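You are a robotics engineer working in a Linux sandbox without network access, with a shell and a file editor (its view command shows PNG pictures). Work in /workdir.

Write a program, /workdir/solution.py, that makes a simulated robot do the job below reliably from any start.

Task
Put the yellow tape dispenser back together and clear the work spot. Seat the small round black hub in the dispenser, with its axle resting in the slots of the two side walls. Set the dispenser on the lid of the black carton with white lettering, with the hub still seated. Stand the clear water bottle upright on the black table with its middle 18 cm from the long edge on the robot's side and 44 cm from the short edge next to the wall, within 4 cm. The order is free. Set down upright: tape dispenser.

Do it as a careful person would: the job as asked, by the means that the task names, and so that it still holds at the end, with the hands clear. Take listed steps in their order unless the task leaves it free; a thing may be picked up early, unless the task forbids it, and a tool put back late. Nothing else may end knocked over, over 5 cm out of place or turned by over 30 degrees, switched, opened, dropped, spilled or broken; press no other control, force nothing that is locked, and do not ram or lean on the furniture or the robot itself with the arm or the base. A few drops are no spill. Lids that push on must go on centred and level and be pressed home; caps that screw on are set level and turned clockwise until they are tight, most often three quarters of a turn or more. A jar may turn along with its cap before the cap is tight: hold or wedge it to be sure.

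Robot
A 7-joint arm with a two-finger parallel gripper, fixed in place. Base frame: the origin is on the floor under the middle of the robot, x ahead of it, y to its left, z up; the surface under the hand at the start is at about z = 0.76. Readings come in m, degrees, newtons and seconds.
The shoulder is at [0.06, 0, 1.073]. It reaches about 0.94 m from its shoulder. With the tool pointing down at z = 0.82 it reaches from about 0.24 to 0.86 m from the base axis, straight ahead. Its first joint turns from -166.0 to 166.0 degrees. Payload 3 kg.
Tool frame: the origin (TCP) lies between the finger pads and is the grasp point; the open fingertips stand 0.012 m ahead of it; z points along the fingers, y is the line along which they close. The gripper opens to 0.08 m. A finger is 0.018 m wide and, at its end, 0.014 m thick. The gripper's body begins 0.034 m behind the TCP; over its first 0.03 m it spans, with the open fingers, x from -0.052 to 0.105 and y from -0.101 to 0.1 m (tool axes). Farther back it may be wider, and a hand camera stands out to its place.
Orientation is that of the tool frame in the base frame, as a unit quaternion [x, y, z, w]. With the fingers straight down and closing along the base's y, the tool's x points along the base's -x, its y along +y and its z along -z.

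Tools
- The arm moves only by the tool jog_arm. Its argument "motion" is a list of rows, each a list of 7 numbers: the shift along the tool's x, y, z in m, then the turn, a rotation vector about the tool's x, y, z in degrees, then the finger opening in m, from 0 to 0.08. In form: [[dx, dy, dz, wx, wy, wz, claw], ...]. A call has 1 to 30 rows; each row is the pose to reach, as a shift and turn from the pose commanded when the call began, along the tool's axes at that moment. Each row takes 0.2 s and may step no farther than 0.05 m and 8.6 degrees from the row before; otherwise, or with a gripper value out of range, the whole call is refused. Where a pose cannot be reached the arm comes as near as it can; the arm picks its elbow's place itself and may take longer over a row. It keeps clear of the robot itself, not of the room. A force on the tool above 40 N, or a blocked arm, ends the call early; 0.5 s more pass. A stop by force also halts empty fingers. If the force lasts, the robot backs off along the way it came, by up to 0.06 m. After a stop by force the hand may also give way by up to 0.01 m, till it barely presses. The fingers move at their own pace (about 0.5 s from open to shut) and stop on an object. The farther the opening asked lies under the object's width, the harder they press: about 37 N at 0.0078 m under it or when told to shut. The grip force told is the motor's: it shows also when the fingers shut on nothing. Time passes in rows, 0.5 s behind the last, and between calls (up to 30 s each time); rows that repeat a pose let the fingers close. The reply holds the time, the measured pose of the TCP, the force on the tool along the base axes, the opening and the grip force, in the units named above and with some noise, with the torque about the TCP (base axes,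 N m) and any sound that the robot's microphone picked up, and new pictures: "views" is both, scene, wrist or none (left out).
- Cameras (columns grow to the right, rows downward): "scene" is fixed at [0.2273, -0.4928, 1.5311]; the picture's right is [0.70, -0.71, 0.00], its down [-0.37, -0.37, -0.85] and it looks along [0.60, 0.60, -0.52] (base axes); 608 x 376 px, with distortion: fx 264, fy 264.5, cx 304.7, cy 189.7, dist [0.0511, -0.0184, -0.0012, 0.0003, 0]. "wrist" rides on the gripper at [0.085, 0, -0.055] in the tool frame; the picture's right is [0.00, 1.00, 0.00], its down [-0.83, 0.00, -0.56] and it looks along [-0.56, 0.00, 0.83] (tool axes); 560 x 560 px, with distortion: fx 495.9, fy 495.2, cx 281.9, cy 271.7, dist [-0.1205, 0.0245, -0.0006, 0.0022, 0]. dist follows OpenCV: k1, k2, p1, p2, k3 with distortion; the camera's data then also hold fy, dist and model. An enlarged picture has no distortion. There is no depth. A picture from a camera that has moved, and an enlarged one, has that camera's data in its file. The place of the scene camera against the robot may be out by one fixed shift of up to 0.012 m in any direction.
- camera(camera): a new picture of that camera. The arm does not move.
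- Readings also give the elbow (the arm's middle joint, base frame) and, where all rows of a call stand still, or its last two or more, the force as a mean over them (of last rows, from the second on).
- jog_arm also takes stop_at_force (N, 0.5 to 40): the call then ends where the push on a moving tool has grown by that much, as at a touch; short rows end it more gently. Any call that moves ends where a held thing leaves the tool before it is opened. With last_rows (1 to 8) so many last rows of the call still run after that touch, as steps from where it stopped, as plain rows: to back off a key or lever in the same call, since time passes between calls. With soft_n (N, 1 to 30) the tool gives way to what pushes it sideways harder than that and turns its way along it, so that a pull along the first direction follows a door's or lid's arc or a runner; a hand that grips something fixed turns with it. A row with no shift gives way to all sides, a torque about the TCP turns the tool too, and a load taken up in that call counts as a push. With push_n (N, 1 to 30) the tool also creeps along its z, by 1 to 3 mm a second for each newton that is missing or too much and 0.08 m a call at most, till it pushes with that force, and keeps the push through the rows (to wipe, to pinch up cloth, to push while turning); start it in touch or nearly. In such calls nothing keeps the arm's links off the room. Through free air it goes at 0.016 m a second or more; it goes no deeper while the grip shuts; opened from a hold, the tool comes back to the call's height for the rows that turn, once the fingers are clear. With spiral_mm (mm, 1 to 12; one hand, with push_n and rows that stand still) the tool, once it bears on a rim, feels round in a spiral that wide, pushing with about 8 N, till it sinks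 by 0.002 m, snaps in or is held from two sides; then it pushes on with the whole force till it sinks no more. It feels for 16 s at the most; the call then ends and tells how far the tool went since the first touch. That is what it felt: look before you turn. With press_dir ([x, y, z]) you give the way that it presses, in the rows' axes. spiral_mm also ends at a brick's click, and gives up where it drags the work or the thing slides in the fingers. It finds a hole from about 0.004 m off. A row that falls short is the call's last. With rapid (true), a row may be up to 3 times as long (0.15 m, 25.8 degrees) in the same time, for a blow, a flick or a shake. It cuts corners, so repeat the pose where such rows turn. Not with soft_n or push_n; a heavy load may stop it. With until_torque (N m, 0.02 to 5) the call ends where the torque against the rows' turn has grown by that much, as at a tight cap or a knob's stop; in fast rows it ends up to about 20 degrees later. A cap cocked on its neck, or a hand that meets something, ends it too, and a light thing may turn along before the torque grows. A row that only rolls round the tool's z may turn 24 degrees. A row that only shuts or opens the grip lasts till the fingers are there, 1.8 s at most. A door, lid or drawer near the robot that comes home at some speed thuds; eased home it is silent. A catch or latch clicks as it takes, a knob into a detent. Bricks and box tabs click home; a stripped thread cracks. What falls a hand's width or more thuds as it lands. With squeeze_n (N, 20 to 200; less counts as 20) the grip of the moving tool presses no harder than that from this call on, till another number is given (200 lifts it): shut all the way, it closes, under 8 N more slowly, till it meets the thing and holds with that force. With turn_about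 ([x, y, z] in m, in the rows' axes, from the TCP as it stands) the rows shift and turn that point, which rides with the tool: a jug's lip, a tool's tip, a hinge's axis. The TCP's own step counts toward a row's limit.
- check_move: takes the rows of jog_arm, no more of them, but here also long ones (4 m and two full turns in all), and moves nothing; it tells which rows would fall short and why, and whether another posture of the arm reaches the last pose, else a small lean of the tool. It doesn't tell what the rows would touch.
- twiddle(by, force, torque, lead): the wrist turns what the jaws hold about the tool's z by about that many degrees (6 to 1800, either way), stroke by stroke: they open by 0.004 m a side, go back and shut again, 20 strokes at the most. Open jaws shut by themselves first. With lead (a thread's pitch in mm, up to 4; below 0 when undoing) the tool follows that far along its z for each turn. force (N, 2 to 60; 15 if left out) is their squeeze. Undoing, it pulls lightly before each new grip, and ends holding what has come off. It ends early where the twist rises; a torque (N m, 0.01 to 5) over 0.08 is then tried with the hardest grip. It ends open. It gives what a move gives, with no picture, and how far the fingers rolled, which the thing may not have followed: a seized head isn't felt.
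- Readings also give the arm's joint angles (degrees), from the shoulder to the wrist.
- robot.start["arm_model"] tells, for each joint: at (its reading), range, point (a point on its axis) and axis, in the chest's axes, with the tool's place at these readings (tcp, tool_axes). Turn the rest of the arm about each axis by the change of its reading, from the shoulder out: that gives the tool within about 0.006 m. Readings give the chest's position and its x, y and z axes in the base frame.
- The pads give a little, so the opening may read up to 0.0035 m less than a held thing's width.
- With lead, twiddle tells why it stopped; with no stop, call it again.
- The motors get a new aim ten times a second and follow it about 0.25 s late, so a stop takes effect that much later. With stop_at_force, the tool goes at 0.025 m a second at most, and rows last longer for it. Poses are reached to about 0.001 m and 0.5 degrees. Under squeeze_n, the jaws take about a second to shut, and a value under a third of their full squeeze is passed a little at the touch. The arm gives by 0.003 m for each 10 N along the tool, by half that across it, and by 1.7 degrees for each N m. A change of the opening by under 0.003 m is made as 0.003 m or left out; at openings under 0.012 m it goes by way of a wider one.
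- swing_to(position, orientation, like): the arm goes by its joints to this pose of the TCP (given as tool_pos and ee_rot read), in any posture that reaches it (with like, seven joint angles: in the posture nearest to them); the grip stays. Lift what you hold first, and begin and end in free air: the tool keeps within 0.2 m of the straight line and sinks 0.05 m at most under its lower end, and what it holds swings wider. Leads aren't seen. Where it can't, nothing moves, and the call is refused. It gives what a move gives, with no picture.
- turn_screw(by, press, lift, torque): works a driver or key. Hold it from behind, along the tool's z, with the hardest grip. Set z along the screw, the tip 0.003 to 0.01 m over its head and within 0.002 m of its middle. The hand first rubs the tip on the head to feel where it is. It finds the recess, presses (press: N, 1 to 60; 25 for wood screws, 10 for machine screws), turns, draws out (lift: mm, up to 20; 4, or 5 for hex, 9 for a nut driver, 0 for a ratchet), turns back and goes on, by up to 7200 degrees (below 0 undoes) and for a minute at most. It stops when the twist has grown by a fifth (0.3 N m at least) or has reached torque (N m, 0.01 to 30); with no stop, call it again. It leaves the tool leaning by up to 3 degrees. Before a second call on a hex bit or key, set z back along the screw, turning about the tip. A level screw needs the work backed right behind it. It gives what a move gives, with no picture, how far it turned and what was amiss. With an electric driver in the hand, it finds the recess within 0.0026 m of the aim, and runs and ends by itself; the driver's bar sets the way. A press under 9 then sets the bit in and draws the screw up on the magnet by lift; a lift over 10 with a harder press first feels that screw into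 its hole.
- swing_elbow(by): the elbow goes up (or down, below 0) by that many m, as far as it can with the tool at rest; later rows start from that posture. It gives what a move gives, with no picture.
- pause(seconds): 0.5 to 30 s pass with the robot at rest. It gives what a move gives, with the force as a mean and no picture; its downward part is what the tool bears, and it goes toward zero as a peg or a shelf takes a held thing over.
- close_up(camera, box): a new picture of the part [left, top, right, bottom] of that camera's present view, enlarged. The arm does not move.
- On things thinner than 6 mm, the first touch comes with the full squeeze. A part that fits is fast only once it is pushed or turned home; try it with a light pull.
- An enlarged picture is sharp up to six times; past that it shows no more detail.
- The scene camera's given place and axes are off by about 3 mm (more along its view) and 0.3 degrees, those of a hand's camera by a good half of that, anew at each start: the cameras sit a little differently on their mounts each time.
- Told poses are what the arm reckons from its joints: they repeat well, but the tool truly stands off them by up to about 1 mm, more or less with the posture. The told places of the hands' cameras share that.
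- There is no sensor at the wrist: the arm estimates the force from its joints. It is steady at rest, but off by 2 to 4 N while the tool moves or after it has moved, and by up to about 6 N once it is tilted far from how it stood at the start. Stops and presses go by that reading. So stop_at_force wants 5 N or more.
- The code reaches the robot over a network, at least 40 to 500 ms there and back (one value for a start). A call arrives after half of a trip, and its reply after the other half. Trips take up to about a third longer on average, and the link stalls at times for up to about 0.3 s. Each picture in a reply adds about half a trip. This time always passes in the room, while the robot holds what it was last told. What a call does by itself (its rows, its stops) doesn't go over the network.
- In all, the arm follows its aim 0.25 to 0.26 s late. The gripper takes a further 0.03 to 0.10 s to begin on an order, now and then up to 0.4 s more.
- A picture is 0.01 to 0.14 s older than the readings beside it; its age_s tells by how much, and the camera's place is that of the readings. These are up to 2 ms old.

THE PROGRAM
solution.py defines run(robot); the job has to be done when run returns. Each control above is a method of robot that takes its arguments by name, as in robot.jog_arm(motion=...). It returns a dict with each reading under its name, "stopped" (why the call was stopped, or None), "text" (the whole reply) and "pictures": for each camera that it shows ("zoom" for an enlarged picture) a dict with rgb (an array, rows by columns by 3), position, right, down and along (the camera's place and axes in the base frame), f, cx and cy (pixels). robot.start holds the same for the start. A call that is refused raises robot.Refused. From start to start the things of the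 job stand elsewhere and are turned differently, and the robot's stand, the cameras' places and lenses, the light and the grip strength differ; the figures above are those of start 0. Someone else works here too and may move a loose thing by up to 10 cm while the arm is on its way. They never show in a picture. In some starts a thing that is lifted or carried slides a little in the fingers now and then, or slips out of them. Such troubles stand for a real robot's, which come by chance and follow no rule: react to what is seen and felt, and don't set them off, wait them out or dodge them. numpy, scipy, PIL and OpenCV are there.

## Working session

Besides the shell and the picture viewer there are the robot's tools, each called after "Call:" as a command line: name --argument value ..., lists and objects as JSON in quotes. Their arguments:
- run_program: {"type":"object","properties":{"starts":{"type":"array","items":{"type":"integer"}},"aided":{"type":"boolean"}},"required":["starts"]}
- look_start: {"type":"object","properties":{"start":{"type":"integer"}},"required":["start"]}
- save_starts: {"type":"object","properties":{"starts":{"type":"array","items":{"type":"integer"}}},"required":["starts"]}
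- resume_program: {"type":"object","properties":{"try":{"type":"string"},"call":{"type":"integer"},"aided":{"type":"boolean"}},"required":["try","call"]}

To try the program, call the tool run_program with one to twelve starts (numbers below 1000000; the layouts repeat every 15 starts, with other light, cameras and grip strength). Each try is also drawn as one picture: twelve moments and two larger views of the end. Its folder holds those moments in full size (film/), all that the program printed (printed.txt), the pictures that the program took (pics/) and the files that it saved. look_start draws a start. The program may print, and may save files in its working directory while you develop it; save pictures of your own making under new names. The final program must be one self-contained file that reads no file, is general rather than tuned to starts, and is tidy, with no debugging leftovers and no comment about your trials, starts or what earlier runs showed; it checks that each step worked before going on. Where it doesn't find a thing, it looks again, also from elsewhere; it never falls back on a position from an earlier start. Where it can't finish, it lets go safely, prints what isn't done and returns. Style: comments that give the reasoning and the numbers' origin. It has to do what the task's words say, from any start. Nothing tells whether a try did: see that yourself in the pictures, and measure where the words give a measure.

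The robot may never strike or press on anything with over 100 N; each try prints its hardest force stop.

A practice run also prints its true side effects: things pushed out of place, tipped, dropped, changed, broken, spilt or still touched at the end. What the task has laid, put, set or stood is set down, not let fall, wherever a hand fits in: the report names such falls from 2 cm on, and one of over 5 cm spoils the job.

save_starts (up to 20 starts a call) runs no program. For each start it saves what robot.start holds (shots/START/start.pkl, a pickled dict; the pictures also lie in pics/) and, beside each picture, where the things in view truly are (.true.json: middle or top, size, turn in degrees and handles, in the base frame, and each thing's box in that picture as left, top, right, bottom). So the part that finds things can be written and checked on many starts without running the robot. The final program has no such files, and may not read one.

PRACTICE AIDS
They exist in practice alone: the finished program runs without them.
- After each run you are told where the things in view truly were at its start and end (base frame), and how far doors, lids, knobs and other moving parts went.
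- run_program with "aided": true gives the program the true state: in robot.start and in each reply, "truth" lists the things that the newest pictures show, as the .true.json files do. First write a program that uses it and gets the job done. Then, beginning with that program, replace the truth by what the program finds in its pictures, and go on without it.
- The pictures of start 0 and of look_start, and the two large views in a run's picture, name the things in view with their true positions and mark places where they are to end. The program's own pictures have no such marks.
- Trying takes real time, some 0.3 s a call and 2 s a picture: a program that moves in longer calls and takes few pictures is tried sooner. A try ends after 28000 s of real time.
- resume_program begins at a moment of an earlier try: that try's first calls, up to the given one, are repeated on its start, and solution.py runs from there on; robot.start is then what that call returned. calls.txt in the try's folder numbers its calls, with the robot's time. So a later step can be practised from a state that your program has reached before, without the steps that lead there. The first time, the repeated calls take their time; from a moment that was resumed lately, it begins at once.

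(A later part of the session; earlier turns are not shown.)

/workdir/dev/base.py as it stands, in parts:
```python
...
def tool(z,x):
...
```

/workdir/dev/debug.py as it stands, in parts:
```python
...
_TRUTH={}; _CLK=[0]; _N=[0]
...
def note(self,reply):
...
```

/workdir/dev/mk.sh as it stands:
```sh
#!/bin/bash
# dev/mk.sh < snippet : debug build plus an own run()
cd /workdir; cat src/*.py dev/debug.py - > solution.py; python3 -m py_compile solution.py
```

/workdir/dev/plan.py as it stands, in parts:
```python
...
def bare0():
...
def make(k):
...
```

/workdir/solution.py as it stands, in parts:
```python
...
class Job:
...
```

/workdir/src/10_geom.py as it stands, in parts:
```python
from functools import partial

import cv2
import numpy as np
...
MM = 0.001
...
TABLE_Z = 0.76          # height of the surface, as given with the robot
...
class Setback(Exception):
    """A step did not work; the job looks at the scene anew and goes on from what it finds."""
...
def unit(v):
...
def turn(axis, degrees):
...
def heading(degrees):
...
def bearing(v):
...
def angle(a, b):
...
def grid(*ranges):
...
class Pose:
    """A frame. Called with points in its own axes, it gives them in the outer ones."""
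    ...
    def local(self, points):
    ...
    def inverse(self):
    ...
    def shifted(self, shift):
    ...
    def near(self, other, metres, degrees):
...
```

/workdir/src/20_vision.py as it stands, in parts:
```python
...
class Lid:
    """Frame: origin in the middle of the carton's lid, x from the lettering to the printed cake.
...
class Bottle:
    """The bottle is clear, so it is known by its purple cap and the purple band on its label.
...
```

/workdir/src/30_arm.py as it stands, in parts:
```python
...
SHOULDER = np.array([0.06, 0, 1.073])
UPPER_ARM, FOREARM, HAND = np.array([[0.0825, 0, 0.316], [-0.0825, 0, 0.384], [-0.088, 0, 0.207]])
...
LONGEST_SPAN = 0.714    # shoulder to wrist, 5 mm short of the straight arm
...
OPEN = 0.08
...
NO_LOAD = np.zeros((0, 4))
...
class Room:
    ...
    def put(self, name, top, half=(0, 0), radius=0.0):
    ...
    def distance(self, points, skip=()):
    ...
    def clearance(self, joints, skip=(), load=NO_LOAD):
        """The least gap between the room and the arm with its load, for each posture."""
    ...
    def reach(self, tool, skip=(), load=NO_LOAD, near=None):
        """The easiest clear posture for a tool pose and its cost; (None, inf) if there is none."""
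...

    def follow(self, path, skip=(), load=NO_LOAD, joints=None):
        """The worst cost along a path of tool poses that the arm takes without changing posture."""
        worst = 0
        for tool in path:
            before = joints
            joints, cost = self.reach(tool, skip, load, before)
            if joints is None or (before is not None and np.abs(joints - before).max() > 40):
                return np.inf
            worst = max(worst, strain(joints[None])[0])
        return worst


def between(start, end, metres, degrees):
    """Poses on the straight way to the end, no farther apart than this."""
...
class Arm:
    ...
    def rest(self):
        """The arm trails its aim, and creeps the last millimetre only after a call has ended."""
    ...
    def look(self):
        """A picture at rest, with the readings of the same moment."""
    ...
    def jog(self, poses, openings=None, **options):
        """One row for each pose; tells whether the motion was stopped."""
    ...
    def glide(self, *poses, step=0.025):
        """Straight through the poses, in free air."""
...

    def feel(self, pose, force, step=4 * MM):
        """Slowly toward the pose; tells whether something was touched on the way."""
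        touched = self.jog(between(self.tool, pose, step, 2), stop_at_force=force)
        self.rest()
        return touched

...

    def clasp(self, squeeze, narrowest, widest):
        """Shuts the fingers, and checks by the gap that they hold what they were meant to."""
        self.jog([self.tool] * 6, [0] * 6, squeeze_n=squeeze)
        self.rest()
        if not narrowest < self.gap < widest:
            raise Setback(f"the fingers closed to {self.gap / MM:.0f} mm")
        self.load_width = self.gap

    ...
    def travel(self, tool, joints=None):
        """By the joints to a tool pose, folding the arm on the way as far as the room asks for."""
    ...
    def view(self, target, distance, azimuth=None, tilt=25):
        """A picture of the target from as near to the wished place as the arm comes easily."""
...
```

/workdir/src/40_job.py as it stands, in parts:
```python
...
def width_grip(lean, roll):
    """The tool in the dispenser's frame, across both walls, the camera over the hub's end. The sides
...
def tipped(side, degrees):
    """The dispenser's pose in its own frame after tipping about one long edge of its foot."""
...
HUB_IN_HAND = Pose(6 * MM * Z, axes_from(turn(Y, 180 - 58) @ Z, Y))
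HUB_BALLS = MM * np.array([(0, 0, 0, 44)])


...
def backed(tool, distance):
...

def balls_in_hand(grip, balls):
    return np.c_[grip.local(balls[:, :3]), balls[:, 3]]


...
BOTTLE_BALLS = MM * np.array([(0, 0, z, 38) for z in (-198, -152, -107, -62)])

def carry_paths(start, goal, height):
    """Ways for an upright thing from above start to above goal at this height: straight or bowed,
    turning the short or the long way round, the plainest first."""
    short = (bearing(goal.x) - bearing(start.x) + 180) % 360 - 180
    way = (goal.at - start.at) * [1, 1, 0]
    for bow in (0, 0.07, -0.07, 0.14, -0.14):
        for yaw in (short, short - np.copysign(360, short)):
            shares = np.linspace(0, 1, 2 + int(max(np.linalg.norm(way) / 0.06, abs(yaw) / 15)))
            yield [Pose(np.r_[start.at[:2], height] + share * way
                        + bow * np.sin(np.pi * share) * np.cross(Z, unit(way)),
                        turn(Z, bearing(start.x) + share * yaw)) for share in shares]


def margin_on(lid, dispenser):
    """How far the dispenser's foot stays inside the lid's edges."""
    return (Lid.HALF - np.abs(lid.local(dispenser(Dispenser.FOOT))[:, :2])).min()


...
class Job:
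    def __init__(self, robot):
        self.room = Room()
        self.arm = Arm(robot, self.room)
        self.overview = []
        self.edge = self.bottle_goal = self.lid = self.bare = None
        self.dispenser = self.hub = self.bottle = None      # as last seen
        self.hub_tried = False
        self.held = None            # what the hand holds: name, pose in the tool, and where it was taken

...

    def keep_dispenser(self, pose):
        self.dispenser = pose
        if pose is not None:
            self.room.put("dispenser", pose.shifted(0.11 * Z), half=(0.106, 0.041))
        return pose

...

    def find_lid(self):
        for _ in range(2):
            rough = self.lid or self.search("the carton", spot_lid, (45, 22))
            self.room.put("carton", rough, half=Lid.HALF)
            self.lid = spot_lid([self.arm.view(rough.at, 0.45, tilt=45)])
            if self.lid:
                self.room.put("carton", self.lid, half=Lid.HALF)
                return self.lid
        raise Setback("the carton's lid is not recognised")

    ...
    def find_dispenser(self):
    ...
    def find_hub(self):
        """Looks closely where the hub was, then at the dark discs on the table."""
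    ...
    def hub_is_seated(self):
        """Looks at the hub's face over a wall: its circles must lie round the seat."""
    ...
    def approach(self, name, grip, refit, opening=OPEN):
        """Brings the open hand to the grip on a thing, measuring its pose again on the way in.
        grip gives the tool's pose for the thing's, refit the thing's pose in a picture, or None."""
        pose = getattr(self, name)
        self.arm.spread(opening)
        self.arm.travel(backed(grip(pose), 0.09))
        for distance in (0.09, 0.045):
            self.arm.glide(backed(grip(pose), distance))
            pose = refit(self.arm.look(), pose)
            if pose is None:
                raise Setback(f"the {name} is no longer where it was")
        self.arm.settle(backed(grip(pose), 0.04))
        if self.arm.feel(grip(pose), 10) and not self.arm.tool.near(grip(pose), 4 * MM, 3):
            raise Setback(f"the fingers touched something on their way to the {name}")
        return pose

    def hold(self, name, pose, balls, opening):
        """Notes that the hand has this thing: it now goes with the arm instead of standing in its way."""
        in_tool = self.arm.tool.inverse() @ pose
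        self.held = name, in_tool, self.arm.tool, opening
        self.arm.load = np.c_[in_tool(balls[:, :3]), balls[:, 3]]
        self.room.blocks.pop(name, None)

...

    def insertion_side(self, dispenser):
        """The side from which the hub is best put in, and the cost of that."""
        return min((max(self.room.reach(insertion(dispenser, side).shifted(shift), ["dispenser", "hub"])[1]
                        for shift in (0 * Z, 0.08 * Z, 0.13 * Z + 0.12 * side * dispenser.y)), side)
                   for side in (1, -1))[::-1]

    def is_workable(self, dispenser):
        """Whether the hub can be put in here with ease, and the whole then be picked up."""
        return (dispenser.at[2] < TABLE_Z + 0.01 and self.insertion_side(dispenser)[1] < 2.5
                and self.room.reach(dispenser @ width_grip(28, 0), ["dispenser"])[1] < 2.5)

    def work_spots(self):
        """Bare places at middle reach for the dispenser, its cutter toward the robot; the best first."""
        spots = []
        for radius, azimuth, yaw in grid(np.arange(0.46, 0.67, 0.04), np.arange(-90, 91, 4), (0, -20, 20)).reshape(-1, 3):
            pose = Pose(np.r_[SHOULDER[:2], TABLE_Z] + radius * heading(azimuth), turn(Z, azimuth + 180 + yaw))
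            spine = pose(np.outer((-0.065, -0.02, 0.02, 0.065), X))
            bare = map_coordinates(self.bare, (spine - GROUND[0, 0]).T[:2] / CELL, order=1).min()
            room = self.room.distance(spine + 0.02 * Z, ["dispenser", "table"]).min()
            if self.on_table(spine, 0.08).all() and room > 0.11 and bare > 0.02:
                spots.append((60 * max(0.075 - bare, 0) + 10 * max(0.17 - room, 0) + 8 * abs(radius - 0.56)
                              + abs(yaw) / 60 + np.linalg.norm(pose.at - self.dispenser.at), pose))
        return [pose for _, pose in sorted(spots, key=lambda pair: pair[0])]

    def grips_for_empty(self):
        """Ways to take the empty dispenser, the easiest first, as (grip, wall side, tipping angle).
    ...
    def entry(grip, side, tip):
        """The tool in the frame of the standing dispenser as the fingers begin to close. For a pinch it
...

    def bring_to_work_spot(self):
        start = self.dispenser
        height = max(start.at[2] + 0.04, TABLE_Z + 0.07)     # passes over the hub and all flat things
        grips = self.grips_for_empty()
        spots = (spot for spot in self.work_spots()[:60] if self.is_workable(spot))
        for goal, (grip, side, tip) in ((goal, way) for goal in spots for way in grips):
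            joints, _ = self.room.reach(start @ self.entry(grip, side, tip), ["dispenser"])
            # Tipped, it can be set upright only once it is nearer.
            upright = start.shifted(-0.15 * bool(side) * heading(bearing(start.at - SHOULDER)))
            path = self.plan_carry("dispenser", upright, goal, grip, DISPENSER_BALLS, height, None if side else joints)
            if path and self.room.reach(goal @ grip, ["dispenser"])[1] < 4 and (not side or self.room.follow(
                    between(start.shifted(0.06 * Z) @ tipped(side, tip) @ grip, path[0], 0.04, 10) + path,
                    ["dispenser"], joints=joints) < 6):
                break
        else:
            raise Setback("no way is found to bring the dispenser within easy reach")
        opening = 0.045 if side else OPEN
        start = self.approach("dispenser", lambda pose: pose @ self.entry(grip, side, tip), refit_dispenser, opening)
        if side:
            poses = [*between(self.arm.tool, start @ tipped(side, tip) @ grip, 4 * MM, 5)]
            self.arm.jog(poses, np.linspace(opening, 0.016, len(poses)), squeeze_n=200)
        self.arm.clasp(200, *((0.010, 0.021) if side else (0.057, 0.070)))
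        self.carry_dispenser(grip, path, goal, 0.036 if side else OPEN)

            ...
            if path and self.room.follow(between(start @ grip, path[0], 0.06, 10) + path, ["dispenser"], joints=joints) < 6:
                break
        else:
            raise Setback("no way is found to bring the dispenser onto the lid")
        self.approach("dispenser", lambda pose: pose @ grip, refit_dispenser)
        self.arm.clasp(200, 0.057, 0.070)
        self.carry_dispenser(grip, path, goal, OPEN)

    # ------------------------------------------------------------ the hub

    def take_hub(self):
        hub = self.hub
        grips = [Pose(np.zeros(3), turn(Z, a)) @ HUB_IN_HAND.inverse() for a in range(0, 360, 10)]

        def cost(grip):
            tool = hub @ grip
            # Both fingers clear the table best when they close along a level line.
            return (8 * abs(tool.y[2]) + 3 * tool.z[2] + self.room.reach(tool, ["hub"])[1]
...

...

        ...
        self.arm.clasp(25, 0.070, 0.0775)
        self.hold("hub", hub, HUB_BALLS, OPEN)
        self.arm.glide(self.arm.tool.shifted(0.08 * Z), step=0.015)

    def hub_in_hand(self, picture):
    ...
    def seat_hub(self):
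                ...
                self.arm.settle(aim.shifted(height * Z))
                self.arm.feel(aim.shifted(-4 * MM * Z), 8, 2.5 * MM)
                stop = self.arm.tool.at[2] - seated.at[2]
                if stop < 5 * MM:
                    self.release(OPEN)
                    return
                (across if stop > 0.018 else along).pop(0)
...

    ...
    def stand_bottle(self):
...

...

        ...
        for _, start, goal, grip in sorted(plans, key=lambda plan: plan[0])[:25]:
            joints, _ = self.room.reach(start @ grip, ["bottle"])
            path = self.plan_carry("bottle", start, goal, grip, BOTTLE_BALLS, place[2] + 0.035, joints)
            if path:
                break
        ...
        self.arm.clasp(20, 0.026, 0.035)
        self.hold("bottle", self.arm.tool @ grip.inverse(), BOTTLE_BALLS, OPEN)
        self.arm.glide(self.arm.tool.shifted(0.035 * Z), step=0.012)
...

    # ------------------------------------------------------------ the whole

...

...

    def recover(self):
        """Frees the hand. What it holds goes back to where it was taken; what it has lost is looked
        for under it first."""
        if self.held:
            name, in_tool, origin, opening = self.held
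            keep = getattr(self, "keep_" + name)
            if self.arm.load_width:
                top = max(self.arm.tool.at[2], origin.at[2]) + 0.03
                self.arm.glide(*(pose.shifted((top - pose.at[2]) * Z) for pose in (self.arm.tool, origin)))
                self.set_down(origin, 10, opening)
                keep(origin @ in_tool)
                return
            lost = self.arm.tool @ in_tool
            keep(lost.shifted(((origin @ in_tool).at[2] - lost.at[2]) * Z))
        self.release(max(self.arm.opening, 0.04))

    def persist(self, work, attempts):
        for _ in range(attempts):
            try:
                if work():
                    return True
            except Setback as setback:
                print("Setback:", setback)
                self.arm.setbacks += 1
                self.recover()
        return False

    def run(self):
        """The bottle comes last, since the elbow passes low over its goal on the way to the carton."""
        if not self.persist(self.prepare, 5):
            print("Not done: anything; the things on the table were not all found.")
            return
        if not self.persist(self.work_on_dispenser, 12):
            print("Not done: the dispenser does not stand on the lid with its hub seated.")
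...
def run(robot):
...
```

```bash
cd /workdir && python3 - <<'E'
p='src/40_job.py'; s=open(p).read()
def rep(a,b):
    global s
    assert s.count(a)>=1,(a,s.count(a)); s=s.replace(a,b)
def cut(a,b,new):
    global s
    i=s.index(a); j=s.index(b,i); s=s[:i]+new+s[j:]
cut('def balls_in_hand','def margin_on','''# Balls (x, y, z, radius) round the things, with room for them to sag or slide a little in the fingers.
BALLS = {"hub": MM * np.array([(0, 0, 0, 44)]),
         "dispenser": MM * np.array([(u, 0, 42, 62) for u in (-60, -20, 20, 60)]),
         "bottle": MM * np.array([(0, 0, z, 45) for z in (-198, -152, -107, -62)])}


def carry_paths(start, goal, height):
    """Ways for a thing from above start to above goal at this height: straight or bowed, turning the
    short or the long way round, the plainest first. A tilt at either end fades along the way."""
    first, last = (Rotation.from_matrix(turn(Z, -bearing(pose.x)) @ pose.axes).as_rotvec() for pose in (start, goal))
    short = (bearing(goal.x) - bearing(start.x) + 180) % 360 - 180
    way = (goal.at - start.at) * [1, 1, 0]
    for bow in (0, 0.07, -0.07, 0.14, -0.14):
        for yaw in (short, short - np.copysign(360, short)):
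            shares = np.linspace(0, 1, 2 + int(max(np.linalg.norm(way) / 0.05, abs(yaw) / 12)))
            yield [Pose(np.r_[start.at[:2], height] + share * way + bow * np.sin(np.pi * share) * np.cross(Z, unit(way)),
                        turn(Z, bearing(start.x) + share * yaw)
                        @ Rotation.from_rotvec(first + share * (last - first)).as_matrix()) for share in shares]


''')
rep('HUB_BALLS = MM * np.array([(0, 0, 0, 44)])\n','')
cut('    def hold(self','    def insertion_side','''    def lift(self, name, pose, height):
        """Lifts the thing that the fingers have closed on. From now on it goes with the arm."""
        in_tool = self.arm.tool.inverse() @ pose
        self.held = name, in_tool, self.arm.tool
        self.arm.load = np.c_[in_tool(BALLS[name][:, :3]), BALLS[name][:, 3]]
        self.room.blocks.pop(name, None)
        self.arm.glide(self.arm.tool.shifted(height * Z), step=0.012)

    def plan_carry(self, name, start, goal, grip, lifts):
        """The first path, as poses of the tool, that the arm can follow in one posture with itself and
        the thing clear of the room; None if there is none."""
        joints, _ = self.room.reach(start @ grip, [name])
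        for lift in lifts if joints is not None else ():
            for path in carry_paths(start, goal, max(start.at[2], goal.at[2]) + lift):
                centres = np.array([pose(BALLS[name][:, :3]) for pose in path])
                gaps = (self.room.distance(centres, [name, "table"]) - BALLS[name][:, 3]).min(1)
                tools = [pose @ grip for pose in path]
                if gaps.min() >= min(0, gaps[0], gaps[-1]) and self.room.follow(
                        [*between(start @ grip, tools[0], 0.06, 10), *tools[1:], goal @ grip], [name], joints) < 6:
                    return tools

    def carry(self, name, grip, path, goal):
        self.lift(name, self.arm.tool @ grip.inverse(), 0.03)
        self.arm.glide(*path)
        self.set_down(goal @ grip)

    def set_down(self, tool):
        """Lowers what is held until its weight is taken over, lets go and backs away. The dispenser
        weighs 10 N; for the light things the force is the least that the arm tells from its own noise."""
        name, in_tool, _ = self.held
        self.arm.glide(tool.shifted(0.03 * Z))
        self.arm.rest()
        touched = self.arm.feel(tool.shifted(-0.015 * Z), 14 if name == "dispenser" else 6, near=0.021)
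        if not touched or self.arm.tool.at[2] > tool.at[2] + 0.025:
            raise Setback(f"the {name} did not come to rest at the height where it should")
        self.release()
        self.keep(name, tool @ in_tool)

    def release(self):
        """Opens by degrees, so that a thing that stands on an edge settles gently, and backs away."""
        self.held = None
        self.arm.spread(min(self.arm.gap + 0.024, OPEN))
        self.arm.glide(backed(self.arm.tool, 0.03), step=0.008)
        self.arm.glide(backed(self.arm.tool, 0.05))

''')
cut('    def is_workable','    def work_spots','''    def is_workable(self, dispenser):
        """Whether the hub can be put in here with ease, and the whole then be carried to the lid."""
        return (dispenser.at[2] < TABLE_Z + 0.01 and self.insertion_side(dispenser)[1] < 2.5
                and self.plan_to_lid(dispenser) is not None)

''')
rep('np.arange(0.46, 0.67, 0.04)','np.arange(0.48, 0.69, 0.04)'); rep('8 * abs(radius - 0.56)','8 * abs(radius - 0.6)')
cut('    def bring_to_work_spot','    # ------------------------------------------------------------ the hub','''    def plan_to_work_spot(self):
        grips = self.grips_for_empty()
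        for goal in filter(self.is_workable, self.work_spots()[:60]):
            for grip, side, tip in grips:
                path = self.plan_carry("dispenser", self.dispenser @ tipped(side, tip), goal, grip, (0.05, 0.09))
                if path:
                    return grip, side, tip, path, goal
        raise Setback("no way is found to bring the dispenser within easy reach")

    def bring_to_work_spot(self):
        grip, side, tip, path, goal = self.plan_to_work_spot()
        opening = 0.045 if side else OPEN
        start = self.approach("dispenser", lambda pose: pose @ self.entry(grip, side, tip), refit_dispenser, opening)
        if side:
            poses = between(self.arm.tool, start @ tipped(side, tip) @ grip, 4 * MM, 5)
            self.arm.jog(poses, np.linspace(opening, 0.017, len(poses)), squeeze_n=200)
        self.arm.clasp(200, *((0.010, 0.021) if side else (0.060, 0.070)))
        self.carry("dispenser", grip, path, goal)

    def rate_places_on_lid(self):
        """Poses for the dispenser on the lid with the grip that reaches them, the safest first. The
        carton bridges two pails, so the load stays within 55 mm of its middle across them. Where the
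        lid is at the end of the arm's reach, the hand leans farther, or the foot's near edge lands first."""
        outward = heading(bearing(self.lid.at - SHOULDER))
        places = []
        for x, y, yaw in grid(np.arange(-0.09, 0.091, 0.01), np.arange(-0.055, 0.056, 0.011), range(0, 360, 15)).reshape(-1, 3):
            flat = self.lid @ Pose([x, y, 0], turn(Z, yaw))
            margin = margin_on(self.lid, flat)
            for lean, tip in product((20, 24, 28), (0, 4, 8, 12)) if margin > 0.009 and flat.x @ outward < -0.4 else ():
                pose, grip = flat @ tipped(-np.sign(flat.y @ outward), tip), width_grip(lean, 0)
                if np.linalg.norm(backed(pose @ grip, HAND[2]).at + LID_LIFT * Z - SHOULDER) < LONGEST_SPAN - HAND[0]:
                    places.append((60 * max(0.035 - margin, 0) + 15 * abs(y) + tip / 12 + (lean - 20) / 8, pose, grip))
        rated = []
        for cost, pose, grip in sorted(places, key=lambda place: place[0]):
            if not rated or cost < min(rated)[0] + 0.3:
                rated.append((cost + self.room.reach(pose.shifted(LID_LIFT * Z) @ grip, ["dispenser"])[1], len(rated), pose, grip))
        return [(pose, grip) for cost, _, pose, grip in sorted(rated)[:4] if np.isfinite(cost)]

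    def plan_to_lid(self, start):
        for goal, grip in self.places_on_lid:
            if self.room.reach(start @ grip, ["dispenser"])[1] < 3:
                path = self.plan_carry("dispenser", start, goal, grip, [LID_LIFT])
                if path:
                    return grip, path, goal

    def bring_to_lid(self):
        self.find_lid()
        plan = self.plan_to_lid(self.dispenser)
        if plan is None:
            raise Setback("no way is found to bring the dispenser onto the lid")
        self.approach("dispenser", lambda pose: pose @ plan[0], refit_dispenser)
        self.arm.clasp(200, 0.060, 0.070)
        self.carry("dispenser", *plan)

''')
rep('''def carry_paths(''','''LID_LIFT = 0.04     # how high the dispenser passes over the lid's edge


def carry_paths(''')
rep('''for z in (-198, -152, -107, -62)])}


LID''','''for z in (-198, -152, -107, -62)])}
LID''')
rep('''                self.room.put("carton", self.lid, half=Lid.HALF)
''','''                self.room.put("carton", self.lid, half=Lid.HALF)
                self.places_on_lid = self.rate_places_on_lid()
''')
rep('''        self.hold("hub", hub, HUB_BALLS, OPEN)
        self.arm.glide(self.arm.tool.shifted(0.08 * Z), step=0.015)
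''','''        self.lift("hub", hub, 0.08)
''')
rep('self.release(OPEN)\n                    return','self.release()\n                    return')
rep('''            joints, _ = self.room.reach(start @ grip, ["bottle"])
            path = self.plan_carry("bottle", start, goal, grip, BOTTLE_BALLS, place[2] + 0.035, joints)
''','''            path = self.plan_carry("bottle", start, goal, grip, [0.035])
''')
cut('        self.hold("bottle"','    # ------------------------------------------------------------ the whole','''        self.carry("bottle", grip, path, goal)

''')
cut('    def recover(self):','    def run(self):','''    def recover(self):
        """Frees the hand. What it holds goes back to where it was taken; what it has lost is looked
        for under it first."""
        if self.held and self.arm.load_width:
            origin = self.held[2]
            top = max(self.arm.tool.at[2] + 0.01, origin.at[2] + 0.08)
            self.arm.glide(*(pose.shifted((top - pose.at[2]) * Z) for pose in (self.arm.tool, origin)))
            self.set_down(origin)
        elif self.held:
            name, in_tool, origin = self.held
            lost = self.arm.tool @ in_tool
            self.keep(name, lost.shifted(((origin @ in_tool).at[2] - lost.at[2]) * Z))
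            self.release()
        elif self.room.clearance(self.arm.joints)[0] < 0.015:
            self.release()

    def persist(self, work, attempts):
        """Calls work until it tells that all is done. After a setback the hand is freed first."""
        upset = False
        for _ in range(attempts):
            try:
                if upset:
                    self.recover()
                upset = False
                if work():
                    return True
            except Setback as setback:
                print("Setback:", setback)
                self.arm.setbacks += 1
                upset = True
        return False

''')
cut('    def keep_dispenser(self','    def find_lid(self','''    def keep(self, name, pose):
        """Notes where a thing is, and puts a block round it for the arm to keep clear of."""
        setattr(self, name, pose)
        if pose is None:
            return None
        if name == "dispenser":
            self.room.put(name, Pose(pose.at + 0.11 * Z, turn(Z, bearing(pose.x))), half=(0.106, 0.041))
        elif name == "hub":
            self.room.put(name, Pose(pose.at + 0.03 * Z), radius=0.04)
        else:
            foot = pose(-Bottle.TO_FOOT * Z)
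            top = Pose(np.r_[(pose.at + foot)[:2] / 2, max(pose.at[2] + 0.008, foot[2] + Bottle.RADIUS)], turn(Z, bearing(pose.z)))
            self.room.put(name, top, half=(np.linalg.norm((pose.at - foot)[:2]) / 2, 0), radius=Bottle.RADIUS)
        return pose

''')
import re
s=re.sub(r'self\.keep_(dispenser|hub|bottle)\(',r'self.keep("\1", ',s)
rep('self.edge = self.bottle_goal = self.lid = self.bare = None','self.edge = self.bottle_goal = self.lid = self.places_on_lid = self.bare = None')
rep('''        if self.arm.feel(grip(pose), 10) and not self.arm.tool.near(grip(pose), 4 * MM, 3):''','''        if self.arm.feel(grip(pose), 10, near=4 * MM) and not self.arm.tool.near(grip(pose), 4 * MM, 3):''')
rep('self.arm.feel(aim.shifted(-4 * MM * Z), 8, 2.5 * MM)','self.arm.feel(aim.shifted(-4 * MM * Z), 8, near=9 * MM)')
open(p,'w').write(s)

p='src/30_arm.py'; s=open(p).read()
rep('def follow(self, path, skip=(), load=NO_LOAD, joints=None):','def follow(self, path, skip, joints):')
rep('self.reach(tool, skip, load, before)','self.reach(tool, skip, near=before)')
rep('if joints is None or (before is not None and np.abs(joints - before).max() > 40):','if joints is None or np.abs(joints - before).max() > 40:')
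cut('    def feel(self','    def clasp','''    def feel(self, pose, force, near):
        """Slowly toward the pose; tells whether something was touched. The force is estimated from the
        joints and can stop the arm for nothing, so a stop farther off than near has to happen twice."""
        for _ in range(4):
            before = self.tool
            touched = self.jog(between(self.tool, pose, 3 * MM, 2), stop_at_force=force)
            self.rest()
            if not touched or self.tool.near(pose, near, 5) or self.tool.near(before, 1.5 * MM, 5):
                break
        return touched

    def spread(self, opening):
        self.load, self.load_width = NO_LOAD, None
        steps = np.arange(self.gap, opening, 4 * MM)[1:] if self.opening == 0 else []
        self.jog([self.tool] * (len(steps) + 2), [*steps, opening, opening])

''')
open(p,'w').write(s)
p='src/10_geom.py'; s=open(p).read()
rep('from functools import partial\n','from functools import partial\nfrom itertools import product\n')
open(p,'w').write(s)
p='dev/plan.py'; s=open(p).read()
s=re.sub(r'j\.keep_(dispenser|hub|bottle)\(',r'j.keep("\1", ',s)
open(p,'w').write(s)
E
cat > dev/t6.py <<'E'
from plan import *
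from multiprocessing import Pool
def one(k):
    t=time.time(); j=make(k); j.places_on_lid=j.rate_places_on_lid(); o=f'L{k} rate {time.time()-t:.1f}s '
    f=lambda p:f'{(p.at[:2]*1e3).round()} {bearing(p.x):.0f}'
    ok=j.is_workable(j.dispenser); o+=f'inplace {ok} '
    if not ok:
        try:
            grip,side,tip,path,goal=j.plan_to_work_spot(); o+=f'| side {side} tip {tip} lean {np.degrees(np.arcsin(-grip.z[0])):.0f} roll {np.degrees(np.arcsin(grip.z[1])):.0f} h {(path[-1]@grip.inverse()).at[2]:.3f} n{len(path)} spot {f(goal)} r{np.linalg.norm((goal.at-SHOULDER)[:2]):.2f} '; j.keep('dispenser',goal)
        except Setback as e: return o+str(e)
    o+=f'ins {j.insertion_side(j.dispenser)[1]:.1f} '
    j.room.blocks.pop('hub'); grip,path,goal=j.plan_to_lid(j.dispenser); l=j.lid.inverse()@goal
    o+=f'| lid {f(l)} tip {angle(goal.z,Z):.0f} lean {np.degrees(np.arcsin(-grip.z[0])):.0f} margin {margin_on(j.lid,goal)*1e3:.0f} n{len(path)} q0 {j.room.reach(j.dispenser@grip,["dispenser"])[0].round()} q1 {j.room.reach(path[-1],["dispenser"])[0].round()} {time.time()-t:.0f}s'
    return o
if __name__=='__main__':
    np.set_printoptions(suppress=True); bare0()
    with Pool(4) as p:
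        for o in p.imap(one,[int(a) for a in sys.argv[1:]] or range(15)): print(o,flush=True)
E
nproc; OMP_NUM_THREADS=1 python3 dev/t6.py
```

```text
2
L0 rate 1.9s inplace True ins 0.9 | lid [-10.   0.] -135 tip 0 lean 28 margin 32 n14 q0 [  5.  56. -10.  71. -23.  60. -69.] q1 [  39.   45.    2.   51.    2.   56. -186.] 2s
L1 rate 1.6s inplace False | side 0 tip 0 lean -0 roll 0 h 0.810 n12 spot [ 557. -336.] 146 r0.60 ins 0.2 | lid [0. 0.] -135 tip 0 lean 20 margin 35 n18 q0 [ -34.   28.   -0.  130.    0.    2. -180.] q1 [  35.   43.    2.   50.    2.   66. -189.] 3s
L2 rate 1.4s inplace False | side -1 tip 25 lean -0 roll 0 h 0.827 n12 spot [ 533. -369.] 142 r0.60 ins 0.2 | lid [0. 0.] 180 tip 0 lean 20 margin 41 n18 q0 [ -38.   28.   -0.  130.    0.    2. -180.] q1 [  40.   37.   -4.   60.  -10.   67. -141.] 2s
L3 rate 1.8s inplace False | side -1 tip 15 lean -0 roll 0 h 0.821 n11 spot [ 185. -587.] 102 r0.60 ins 0.2 | lid [-10.   0.] -135 tip 0 lean 24 margin 32 n18 q0 [-120.   37.   35.  122.  -81.   13. -118.] q1 [ -10.   44.    3.   52.    2.   61. -189.] 3s
L4 rate 1.7s inplace False | side 0 tip 0 lean 10 roll 0 h 0.810 n9 spot [ 599. -263.] 154 r0.60 ins 0.2 | lid [-10. -56.] 180 tip 12 lean 24 margin 31 n17 q0 [ -68.   37.   35.  122.  -81.   13. -118.] q1 [  36.   46.   -2.   48.   -4.   60. -141.] 3s
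L5 rate 1.8s inplace False | side 0 tip 0 lean 20 roll 0 h 0.810 n23 spot [ 616. -225.] 158 r0.60 ins 0.2 | lid [-10. -56.] 180 tip 12 lean 20 margin 31 n17 q0 [ -22.   28.   -0.  130.    0.    2. -180.] q1 [  40.   45.    0.   48.   -5.   64. -136.] 3s
L6 rate 1.7s inplace False | side 0 tip 0 lean -10 roll -8 h 0.810 n14 spot [ 533. -369.] 142 r0.60 ins 0.2 | lid [0. 0.] 180 tip 0 lean 20 margin 41 n18 q0 [ -38.   28.   -0.  130.    0.    2. -180.] q1 [  40.   37.   -4.   60.  -10.   67. -141.] 3s
L7 rate 1.4s inplace False | side -1 tip 10 lean -0 roll 0 h 0.817 n12 spot [ 616. -225.] 158 r0.60 ins 0.2 | lid [-30. -56.] 180 tip 12 lean 28 margin 11 n17 q0 [ -66.   39.   37.  121.  -96.   13. -106.] q1 [  40.   50.   -2.   42.   -9.   59. -135.] 2s
L8 rate 1.4s inplace False | side 0 tip 0 lean 10 roll 0 h 0.810 n22 spot [ 557. -336.] 146 r0.60 ins 0.2 | lid [0. 0.] -135 tip 0 lean 20 margin 35 n18 q0 [ -34.   28.   -0.  130.    0.    2. -180.] q1 [  35.   43.    2.   50.    2.   66. -189.] 2s
L9 rate 1.6s inplace False | side -1 tip 10 lean -0 roll 0 h 0.817 n11 spot [ 533. -369.] 142 r0.60 ins 0.2 | lid [0. 0.] 180 tip 0 lean 20 margin 41 n18 q0 [ -38.   28.   -0.  130.    0.    2. -180.] q1 [  40.   37.   -4.   60.  -10.   67. -141.] 2s
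L10 rate 1.4s inplace False no way is found to bring the dispenser within easy reach
L11 rate 1.8s inplace False | side 0 tip 0 lean -0 roll 0 h 0.810 n13 spot [ 185. -587.] 102 r0.60 ins 0.2 | lid [-10. -56.] 180 tip 12 lean 20 margin 31 n18 q0 [ -78.   28.   -0.  130.    0.    2. -180.] q1 [ -15.   46.    2.   47.   -3.   64. -146.] 3s
L12 rate 1.8s inplace False | side 0 tip 0 lean 20 roll 0 h 0.810 n9 spot [ 599. -263.] 154 r0.60 ins 0.2 | lid [-10. -56.] 180 tip 12 lean 24 margin 31 n17 q0 [ -68.   37.   35.  122.  -81.   13. -118.] q1 [  36.   46.   -2.   48.   -4.   60. -141.] 3s
L13 rate 1.8s inplace False | side 0 tip 0 lean -0 roll -4 h 0.810 n11 spot [ 616. -225.] 158 r0.60 ins 0.2 | lid [-10. -56.] 180 tip 12 lean 20 margin 31 n17 q0 [ -22.   28.   -0.  130.    0.    2. -180.] q1 [  40.   45.    0.   48.   -5.   64. -136.] 3s
L14 rate 1.7s inplace False | side 0 tip 0 lean -0 roll -8 h 0.810 n9 spot [ 616. -225.] 158 r0.60 ins 0.2 | lid [-10. -56.] 180 tip 12 lean 20 margin 31 n17 q0 [ -22.   28.   -0.  130.    0.    2. -180.] q1 [  40.   45.    0.   48.   -5.   64. -136.] 2s
```

```bash
cd /workdir && cat > /tmp/a.py <<'E'
import sys; sys.path.insert(0,'/workdir/dev')
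from plan import *
np.set_printoptions(suppress=True)
j=make(10); j.places_on_lid=j.rate_places_on_lid(); sp=j.work_spots(); print(len(sp),[(s.at[:2].round(2),round(bearing(s.x))) for s in sp[:5]])
for grip,side,tip in j.grips_for_empty():
    st=j.dispenser@tipped(side,tip); q,c=j.room.reach(st@grip,['dispenser']); print(side,tip,grip.z.round(2),grip.x.round(1),q.round(),round(c,1),[ (lambda r:None if r[0] is None else r[0].round().tolist())(j.room.reach((st@grip).shifted(h*Z),['dispenser'],near=q)) for h in (.05,)], j.room.reach(sp[0]@grip,['dispenser']))
E
python3 /tmp/a.py
```

```text
81 [(array([ 0.56, -0.34]), 146), (array([ 0.56, -0.34]), 166), (array([ 0.58, -0.3 ]), 150), (array([ 0.52, -0.31]), 146), (array([ 0.58, -0.3 ]), 170)]
```

```bash
cd /workdir && dev/mk.sh <<'E'
import pickle
def tp(name='tape dispenser'):
    d=_TRUTH[name]; return Pose([*d['centre'][:2],TABLE_Z],turn(Z,d['yaw']-90))
def run(robot):
    job=Job(robot); arm=job.arm; arm.mount_error=np.r_[1e-4,-1.22e-3,2.16e-3,0,0,0]; n=[0]
    def test(pose,u,z,lean,roll,v=0,cam=1):
        grip=Pose([u*MM,v*MM,z*MM],width_grip(lean,roll).axes@turn(Z,0 if cam>0 else 180)); tool=pose@grip; op=.036 if v else OPEN
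        arm.spread(op); arm.travel(backed(tool,.07)); arm.glide(backed(tool,.025),step=.012); t=arm.feel(tool,9,4*MM); miss=(grip.axes@tool.local(arm.tool.at)*1000).round(1)
        arm.jog([arm.tool]*5,[0]*5,squeeze_n=200); g0=arm.gap
        arm.glide(tool.shifted(.05*Z),step=.012); arm.glide(tool.shifted(.07*Z),step=.03)
        r=arm.note(robot.jog_arm(motion=[[0]*7],views='wrist')); d=_TRUTH['tape dispenser']
        pickle.dump(dict(pic=r['pictures']['wrist'],p=arm.tool.at,R=arm.tool.axes,grip=(grip.at,grip.axes),truth=d,gap=arm.gap),open(f'g{n[0]}.pkl','wb')); n[0]+=1
        print((u,z,lean,roll,v,cam),t,miss,g0,arm.gap,r['grasp_force'],(grip(arm.tool.local(np.array(d['centre'])))*1000).round(),d['tilt'],flush=True)
        arm.glide(tool.shifted(.015*Z),step=.015); arm.feel(tool,20,1); arm.spread(op); arm.glide(backed(arm.tool,.07),step=.015); arm.look(); return tp()
    arm.look(); pose=tp()
    for a in [(15,63,-26,0),(14,63,-30,0),(12,65,-35,0),(4,70,-24,0,22),(4,70,-32,0,22),(4,72,-40,0,22),(4,70,24,0,22),(4,70,32,0,22),(4,70,-24,0,22,-1),(4,70,-32,0,22,-1)]:
        pose=test(pose,*a)
    job.keep('dispenser',pose); job.keep('hub',Pose([.565,-.165,.781])); job.find_hub(); job.seat_hub(); job.find_dispenser(); print(job.hub_is_seated()); pose=tp()
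    for a in [(6,63,20,0),(8,63,20,0),(3.75,63,24,0),(5.5,63,24,0),(1.5,63,28,0),(3,65,28,0),(4,68,30,0)]:
        pose=test(pose,*a); print(pose.local(np.array(_TRUTH['tape hub']['centre'])).round(4))
E
```

```text
(no output)
```

Call:
resume_program --try "019_start36" --call 75 --aided true

```text
start 36: the program crashed; ended at 162 s after 33 calls; force stops 0; side effects: none; picture: runs/020_start36/film.png
truly, at the start (base frame, m): tape hub middle [0.565, -0.165, 0.781], turned 120.0 degrees; dispenser hub seat top [0.873, 0.102, 0.796], turned -180.0 degrees; tape dispenser middle [0.873, 0.135, 0.811], turned -180.0 degrees; carton top top [0.719, 0.448, 1.034], turned 90.0 degrees; water bottle middle [0.722, 0.261, 0.878], turned 38.0 degrees; black work table top [0.61, -0.287, 0.76], turned 90.0 degrees; bucket lid middle [0.406, 0.353, 1.038], turned 90.0 degrees
truly, at the end (base frame, m): tape hub middle [0.565, -0.165, 0.781], turned 120.0 degrees; dispenser hub seat top [0.66, -0.346, 0.796], turned -146.0 degrees; tape dispenser middle [0.641, -0.318, 0.811], turned -146.0 degrees; carton top top [0.719, 0.448, 1.034], turned 90.0 degrees; water bottle middle [0.722, 0.261, 0.878], turned 38.0 degrees; black work table top [0.61, -0.287, 0.76], turned 90.0 degrees; cake scraper middle [0.897, -0.414, 0.762], turned 90.0 degrees; icing crumb middle [0.7, -0.08, 0.761], turned -135.0 degrees; torn wrapper middle [0.671, -0.037, 0.76], its own corners [[0.691, -0.073, 0.76], [0.679, 0.004, 0.76], [0.651, 0.0, 0.761], [0.663, -0.077, 0.76]], 100% lying open; birthday candle pack middle [0.617, 0.058, 0.769], turned 90.0 degrees
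truly, parts that move: carton lid turns from 0 (shut) to 115 (open) degrees: -0 at the start, -0 to -0 on the way, -0 at the end
(15, 63, -26, 0, 0, 1) False [-0.4  0.6  0. ] 0.0637 0.0641 26.1 [ 0.  0. 51.] 0
(14, 63, -30, 0, 0, 1) False [-1.6 -0.2  1.7] 0.0637 0.0637 26.0 [ 2. -0. 50.] 1
Traceback (most recent call last):
  File "solution.py", line 1490, in run
    pose=test(pose,*a)
  File "solution.py", line 1481, in test
    arm.spread(op); arm.travel(backed(tool,.07)); arm.glide(backed(tool,.025),step=.012); t=arm.feel(tool,9,4*MM); miss=(grip.axes@tool.local(arm.tool.at)*1000).round(1)
                    ~~~~~~~~~~^^^^^^^^^^^^^^^^^^
  File "solution.py", line 805, in travel
    raise Setback("no clear posture reaches the pose")
<run_path>.Setback: no clear posture reaches the pose
```

```bash
cd /workdir && ls runs | tail -3 && dev/mk.sh <<'E'
import pickle
def tp(name='tape dispenser'):
    d=_TRUTH[name]; return Pose([*d['centre'][:2],TABLE_Z],turn(Z,d['yaw']-90))
def run(robot):
    job=Job(robot); arm=job.arm; arm.mount_error=np.r_[1e-4,-1.22e-3,2.16e-3,0,0,0]; n=[0]
    def test(pose,u,z,lean,roll,v=0,cam=1,goal=None):
        grip=Pose([u*MM,v*MM,z*MM],width_grip(lean,roll).axes@turn(Z,0 if cam>0 else 180)); tool=pose@grip; op=.036 if v else OPEN
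        arm.spread(op)
        try: arm.travel(backed(tool,.07))
        except Setback as e: print((u,z,lean,roll,v,cam),e); return pose
        arm.glide(backed(tool,.025),step=.012); t=arm.feel(tool,9,4*MM); miss=(grip.axes@tool.local(arm.tool.at)*1000).round(1)
        arm.jog([arm.tool]*5,[0]*5,squeeze_n=200); g0=arm.gap
        arm.glide(tool.shifted(.05*Z),step=.012); arm.glide(tool.shifted(.07*Z),step=.03)
        r=arm.note(robot.jog_arm(motion=[[0]*7],views='wrist')); d=_TRUTH['tape dispenser']
        pickle.dump(dict(pic=r['pictures']['wrist'],p=arm.tool.at,R=arm.tool.axes,grip=(grip.at,grip.axes),truth=d,gap=arm.gap),open(f'g{n[0]}.pkl','wb')); n[0]+=1
        print((u,z,lean,roll,v,cam),t,miss,g0,arm.gap,r['grasp_force'],(grip(arm.tool.local(np.array(d['centre'])))*1000).round(),d['tilt'],flush=True)
        if goal: tool=goal@grip; arm.glide(tool.shifted(.07*Z))
        arm.glide(tool.shifted(.015*Z),step=.015); arm.feel(tool,20,1); arm.spread(op); arm.glide(backed(arm.tool,.07),step=.015); arm.look(); return tp()
    arm.look(); pose=tp()
    pose=test(pose,11,63,8,0,goal=Pose([.53,-.33,.76],turn(Z,140)))
    for a in [(14,63,-30,0),(12,65,-35,0),(4,70,-24,0,22),(4,70,-32,0,22),(4,72,-40,0,22),(4,70,24,0,22),(4,70,32,0,22),(4,70,-24,0,22,-1),(4,70,-32,0,22,-1)]:
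        pose=test(pose,*a)
    job.keep('dispenser',pose); job.keep('hub',Pose([.565,-.165,.781])); job.edge=Pose([.225,0,.76]); job.find_hub(); job.seat_hub(); arm.view(pose.at,.36); print(job.hub_is_seated()); pose=tp()
    for a in [(6,63,20,0),(8,63,20,0),(3.75,63,24,0),(5.5,63,24,0),(1.5,63,28,0),(3,65,28,0),(4,68,30,0)]:
        pose=test(pose,*a); print(pose.local(np.array(_TRUTH['tape hub']['centre'])).round(4))
E
```

```text
018_start36
019_start36
020_start36
```

Call:
resume_program --try "019_start36" --call 75 --aided true

```text
start 36: the program ran to its end; ended at 557 s after 306 calls; force stops 1, the hardest at 40 N; side effects: none; picture: runs/021_start36/film.png
truly, at the start (base frame, m): tape hub middle [0.565, -0.165, 0.781], turned 120.0 degrees; dispenser hub seat top [0.873, 0.102, 0.796], turned -180.0 degrees; tape dispenser middle [0.873, 0.135, 0.811], turned -180.0 degrees; carton top top [0.719, 0.448, 1.034], turned 90.0 degrees; water bottle middle [0.722, 0.261, 0.878], turned 38.0 degrees; black work table top [0.61, -0.287, 0.76], turned 90.0 degrees; bucket lid middle [0.406, 0.353, 1.038], turned 90.0 degrees
truly, at the end (base frame, m): tape hub middle [0.554, -0.337, 0.833], turned 138.0 degrees; tape dispenser middle [0.53, -0.314, 0.811], turned -132.0 degrees; carton top top [0.719, 0.448, 1.034], turned 90.0 degrees; water bottle middle [0.722, 0.261, 0.878], turned 38.0 degrees; black work table top [0.61, -0.287, 0.76], turned 90.0 degrees; front old tape scrap middle [0.526, -0.261, 0.788], turned -42.0 degrees; torn wrapper middle [0.671, -0.037, 0.76], its own corners [[0.691, -0.073, 0.76], [0.679, 0.004, 0.76], [0.651, 0.0, 0.761], [0.663, -0.077, 0.76]], 100% lying open; birthday candle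 pack middle [0.617, 0.058, 0.769], turned 90.0 degrees; fondant heart middle [0.874, -0.272, 0.761], turned -175.0 degrees; cake scraper middle [0.897, -0.414, 0.762], turned 90.0 degrees
(11, 63, 8, 0, 0, 1) False [-0.1  0.4 -0. ] 0.0634 0.0634 26.1 [ 0. -1. 50.] 1
(14, 63, -30, 0, 0, 1) False [-0.8  0.9  1.7] 0.0634 0.0634 26.1 [ 1.  0. 49.] 1
(12, 65, -35, 0, 0, 1) False [-3.5  0.1  3.5] 0.0623 0.0623 25.8 [ 5.  0. 46.] 1
(4, 70, -24, 0, 22, 1) False [0.5 0.5 0.4] 0.0151 0.0151 26.2 [-0. -1. 51.] 1
(4, 70, -32, 0, 22, 1) False [-2.   0.3  2.9] 0.0148 0.0148 26.3 [ 1. -2. 49.] 0
(4, 72, -40, 0, 22, 1) False [-2.1  0.8  3.4] 0.0144 0.0144 25.4 [ 2. -1. 49.] 1
(4, 70, 24, 0, 22, 1) False [0.3 0.1 0.7] 0.0148 0.0148 25.6 [-0. -1. 51.] 1
(4, 70, 32, 0, 22, 1) True [12.3 -0.1 20.5] 0.0 0.0 20.6 [  0.  -1. -19.] 0
(4, 70, -24, 0, 22, -1) False [-0.3  0.7  0.5] 0.0151 0.0151 26.1 [ 0. -2. 51.] 0
(4, 70, -32, 0, 22, -1) False [-2.7  0.2  3.3] 0.0144 0.0144 26.0 [ 3. -2. 48.] 2
True
(6, 63, 20, 0, 0, 1) False [-0.2  0.3  0.4] 0.0637 0.0637 25.7 [ 0.  0. 50.] 0
[-0.0333 -0.0004  0.073 ]
(8, 63, 20, 0, 0, 1) False [-0.  -0.6  0.7] 0.0637 0.0637 26.3 [-0. -0. 51.] 0
[-0.0341 -0.0005  0.073 ]
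(3.75, 63, 24, 0, 0, 1) False [ 0.2 -0.3  0.2] 0.0641 0.0641 25.9 [ 0.  0. 51.] 0
[-0.0333 -0.0004  0.073 ]
(5.5, 63, 24, 0, 0, 1) False [-0.1  0.   0.2] 0.0641 0.0641 26.3 [ 0. -0. 51.] 0
[-0.0326 -0.0011  0.073 ]
(1.5, 63, 28, 0, 0, 1) False [-0.4 -0.8  1. ] 0.0641 0.0637 25.7 [ 1. -0. 50.] 14
[-0.0333 -0.0004  0.073 ]
(3, 65, 28, 0, 0, 1) False [0.1 0.1 0.3] 0.0634 0.0634 25.8 [-0.  0. 50.] 0
[-0.0326 -0.0006  0.073 ]
(4, 68, 30, 0, 0, 1) False [-0.   0.9 -0. ] 0.0626 0.0626 25.9 [-0.  0. 51.] 1
[-0.0332  0.001   0.073 ]
```

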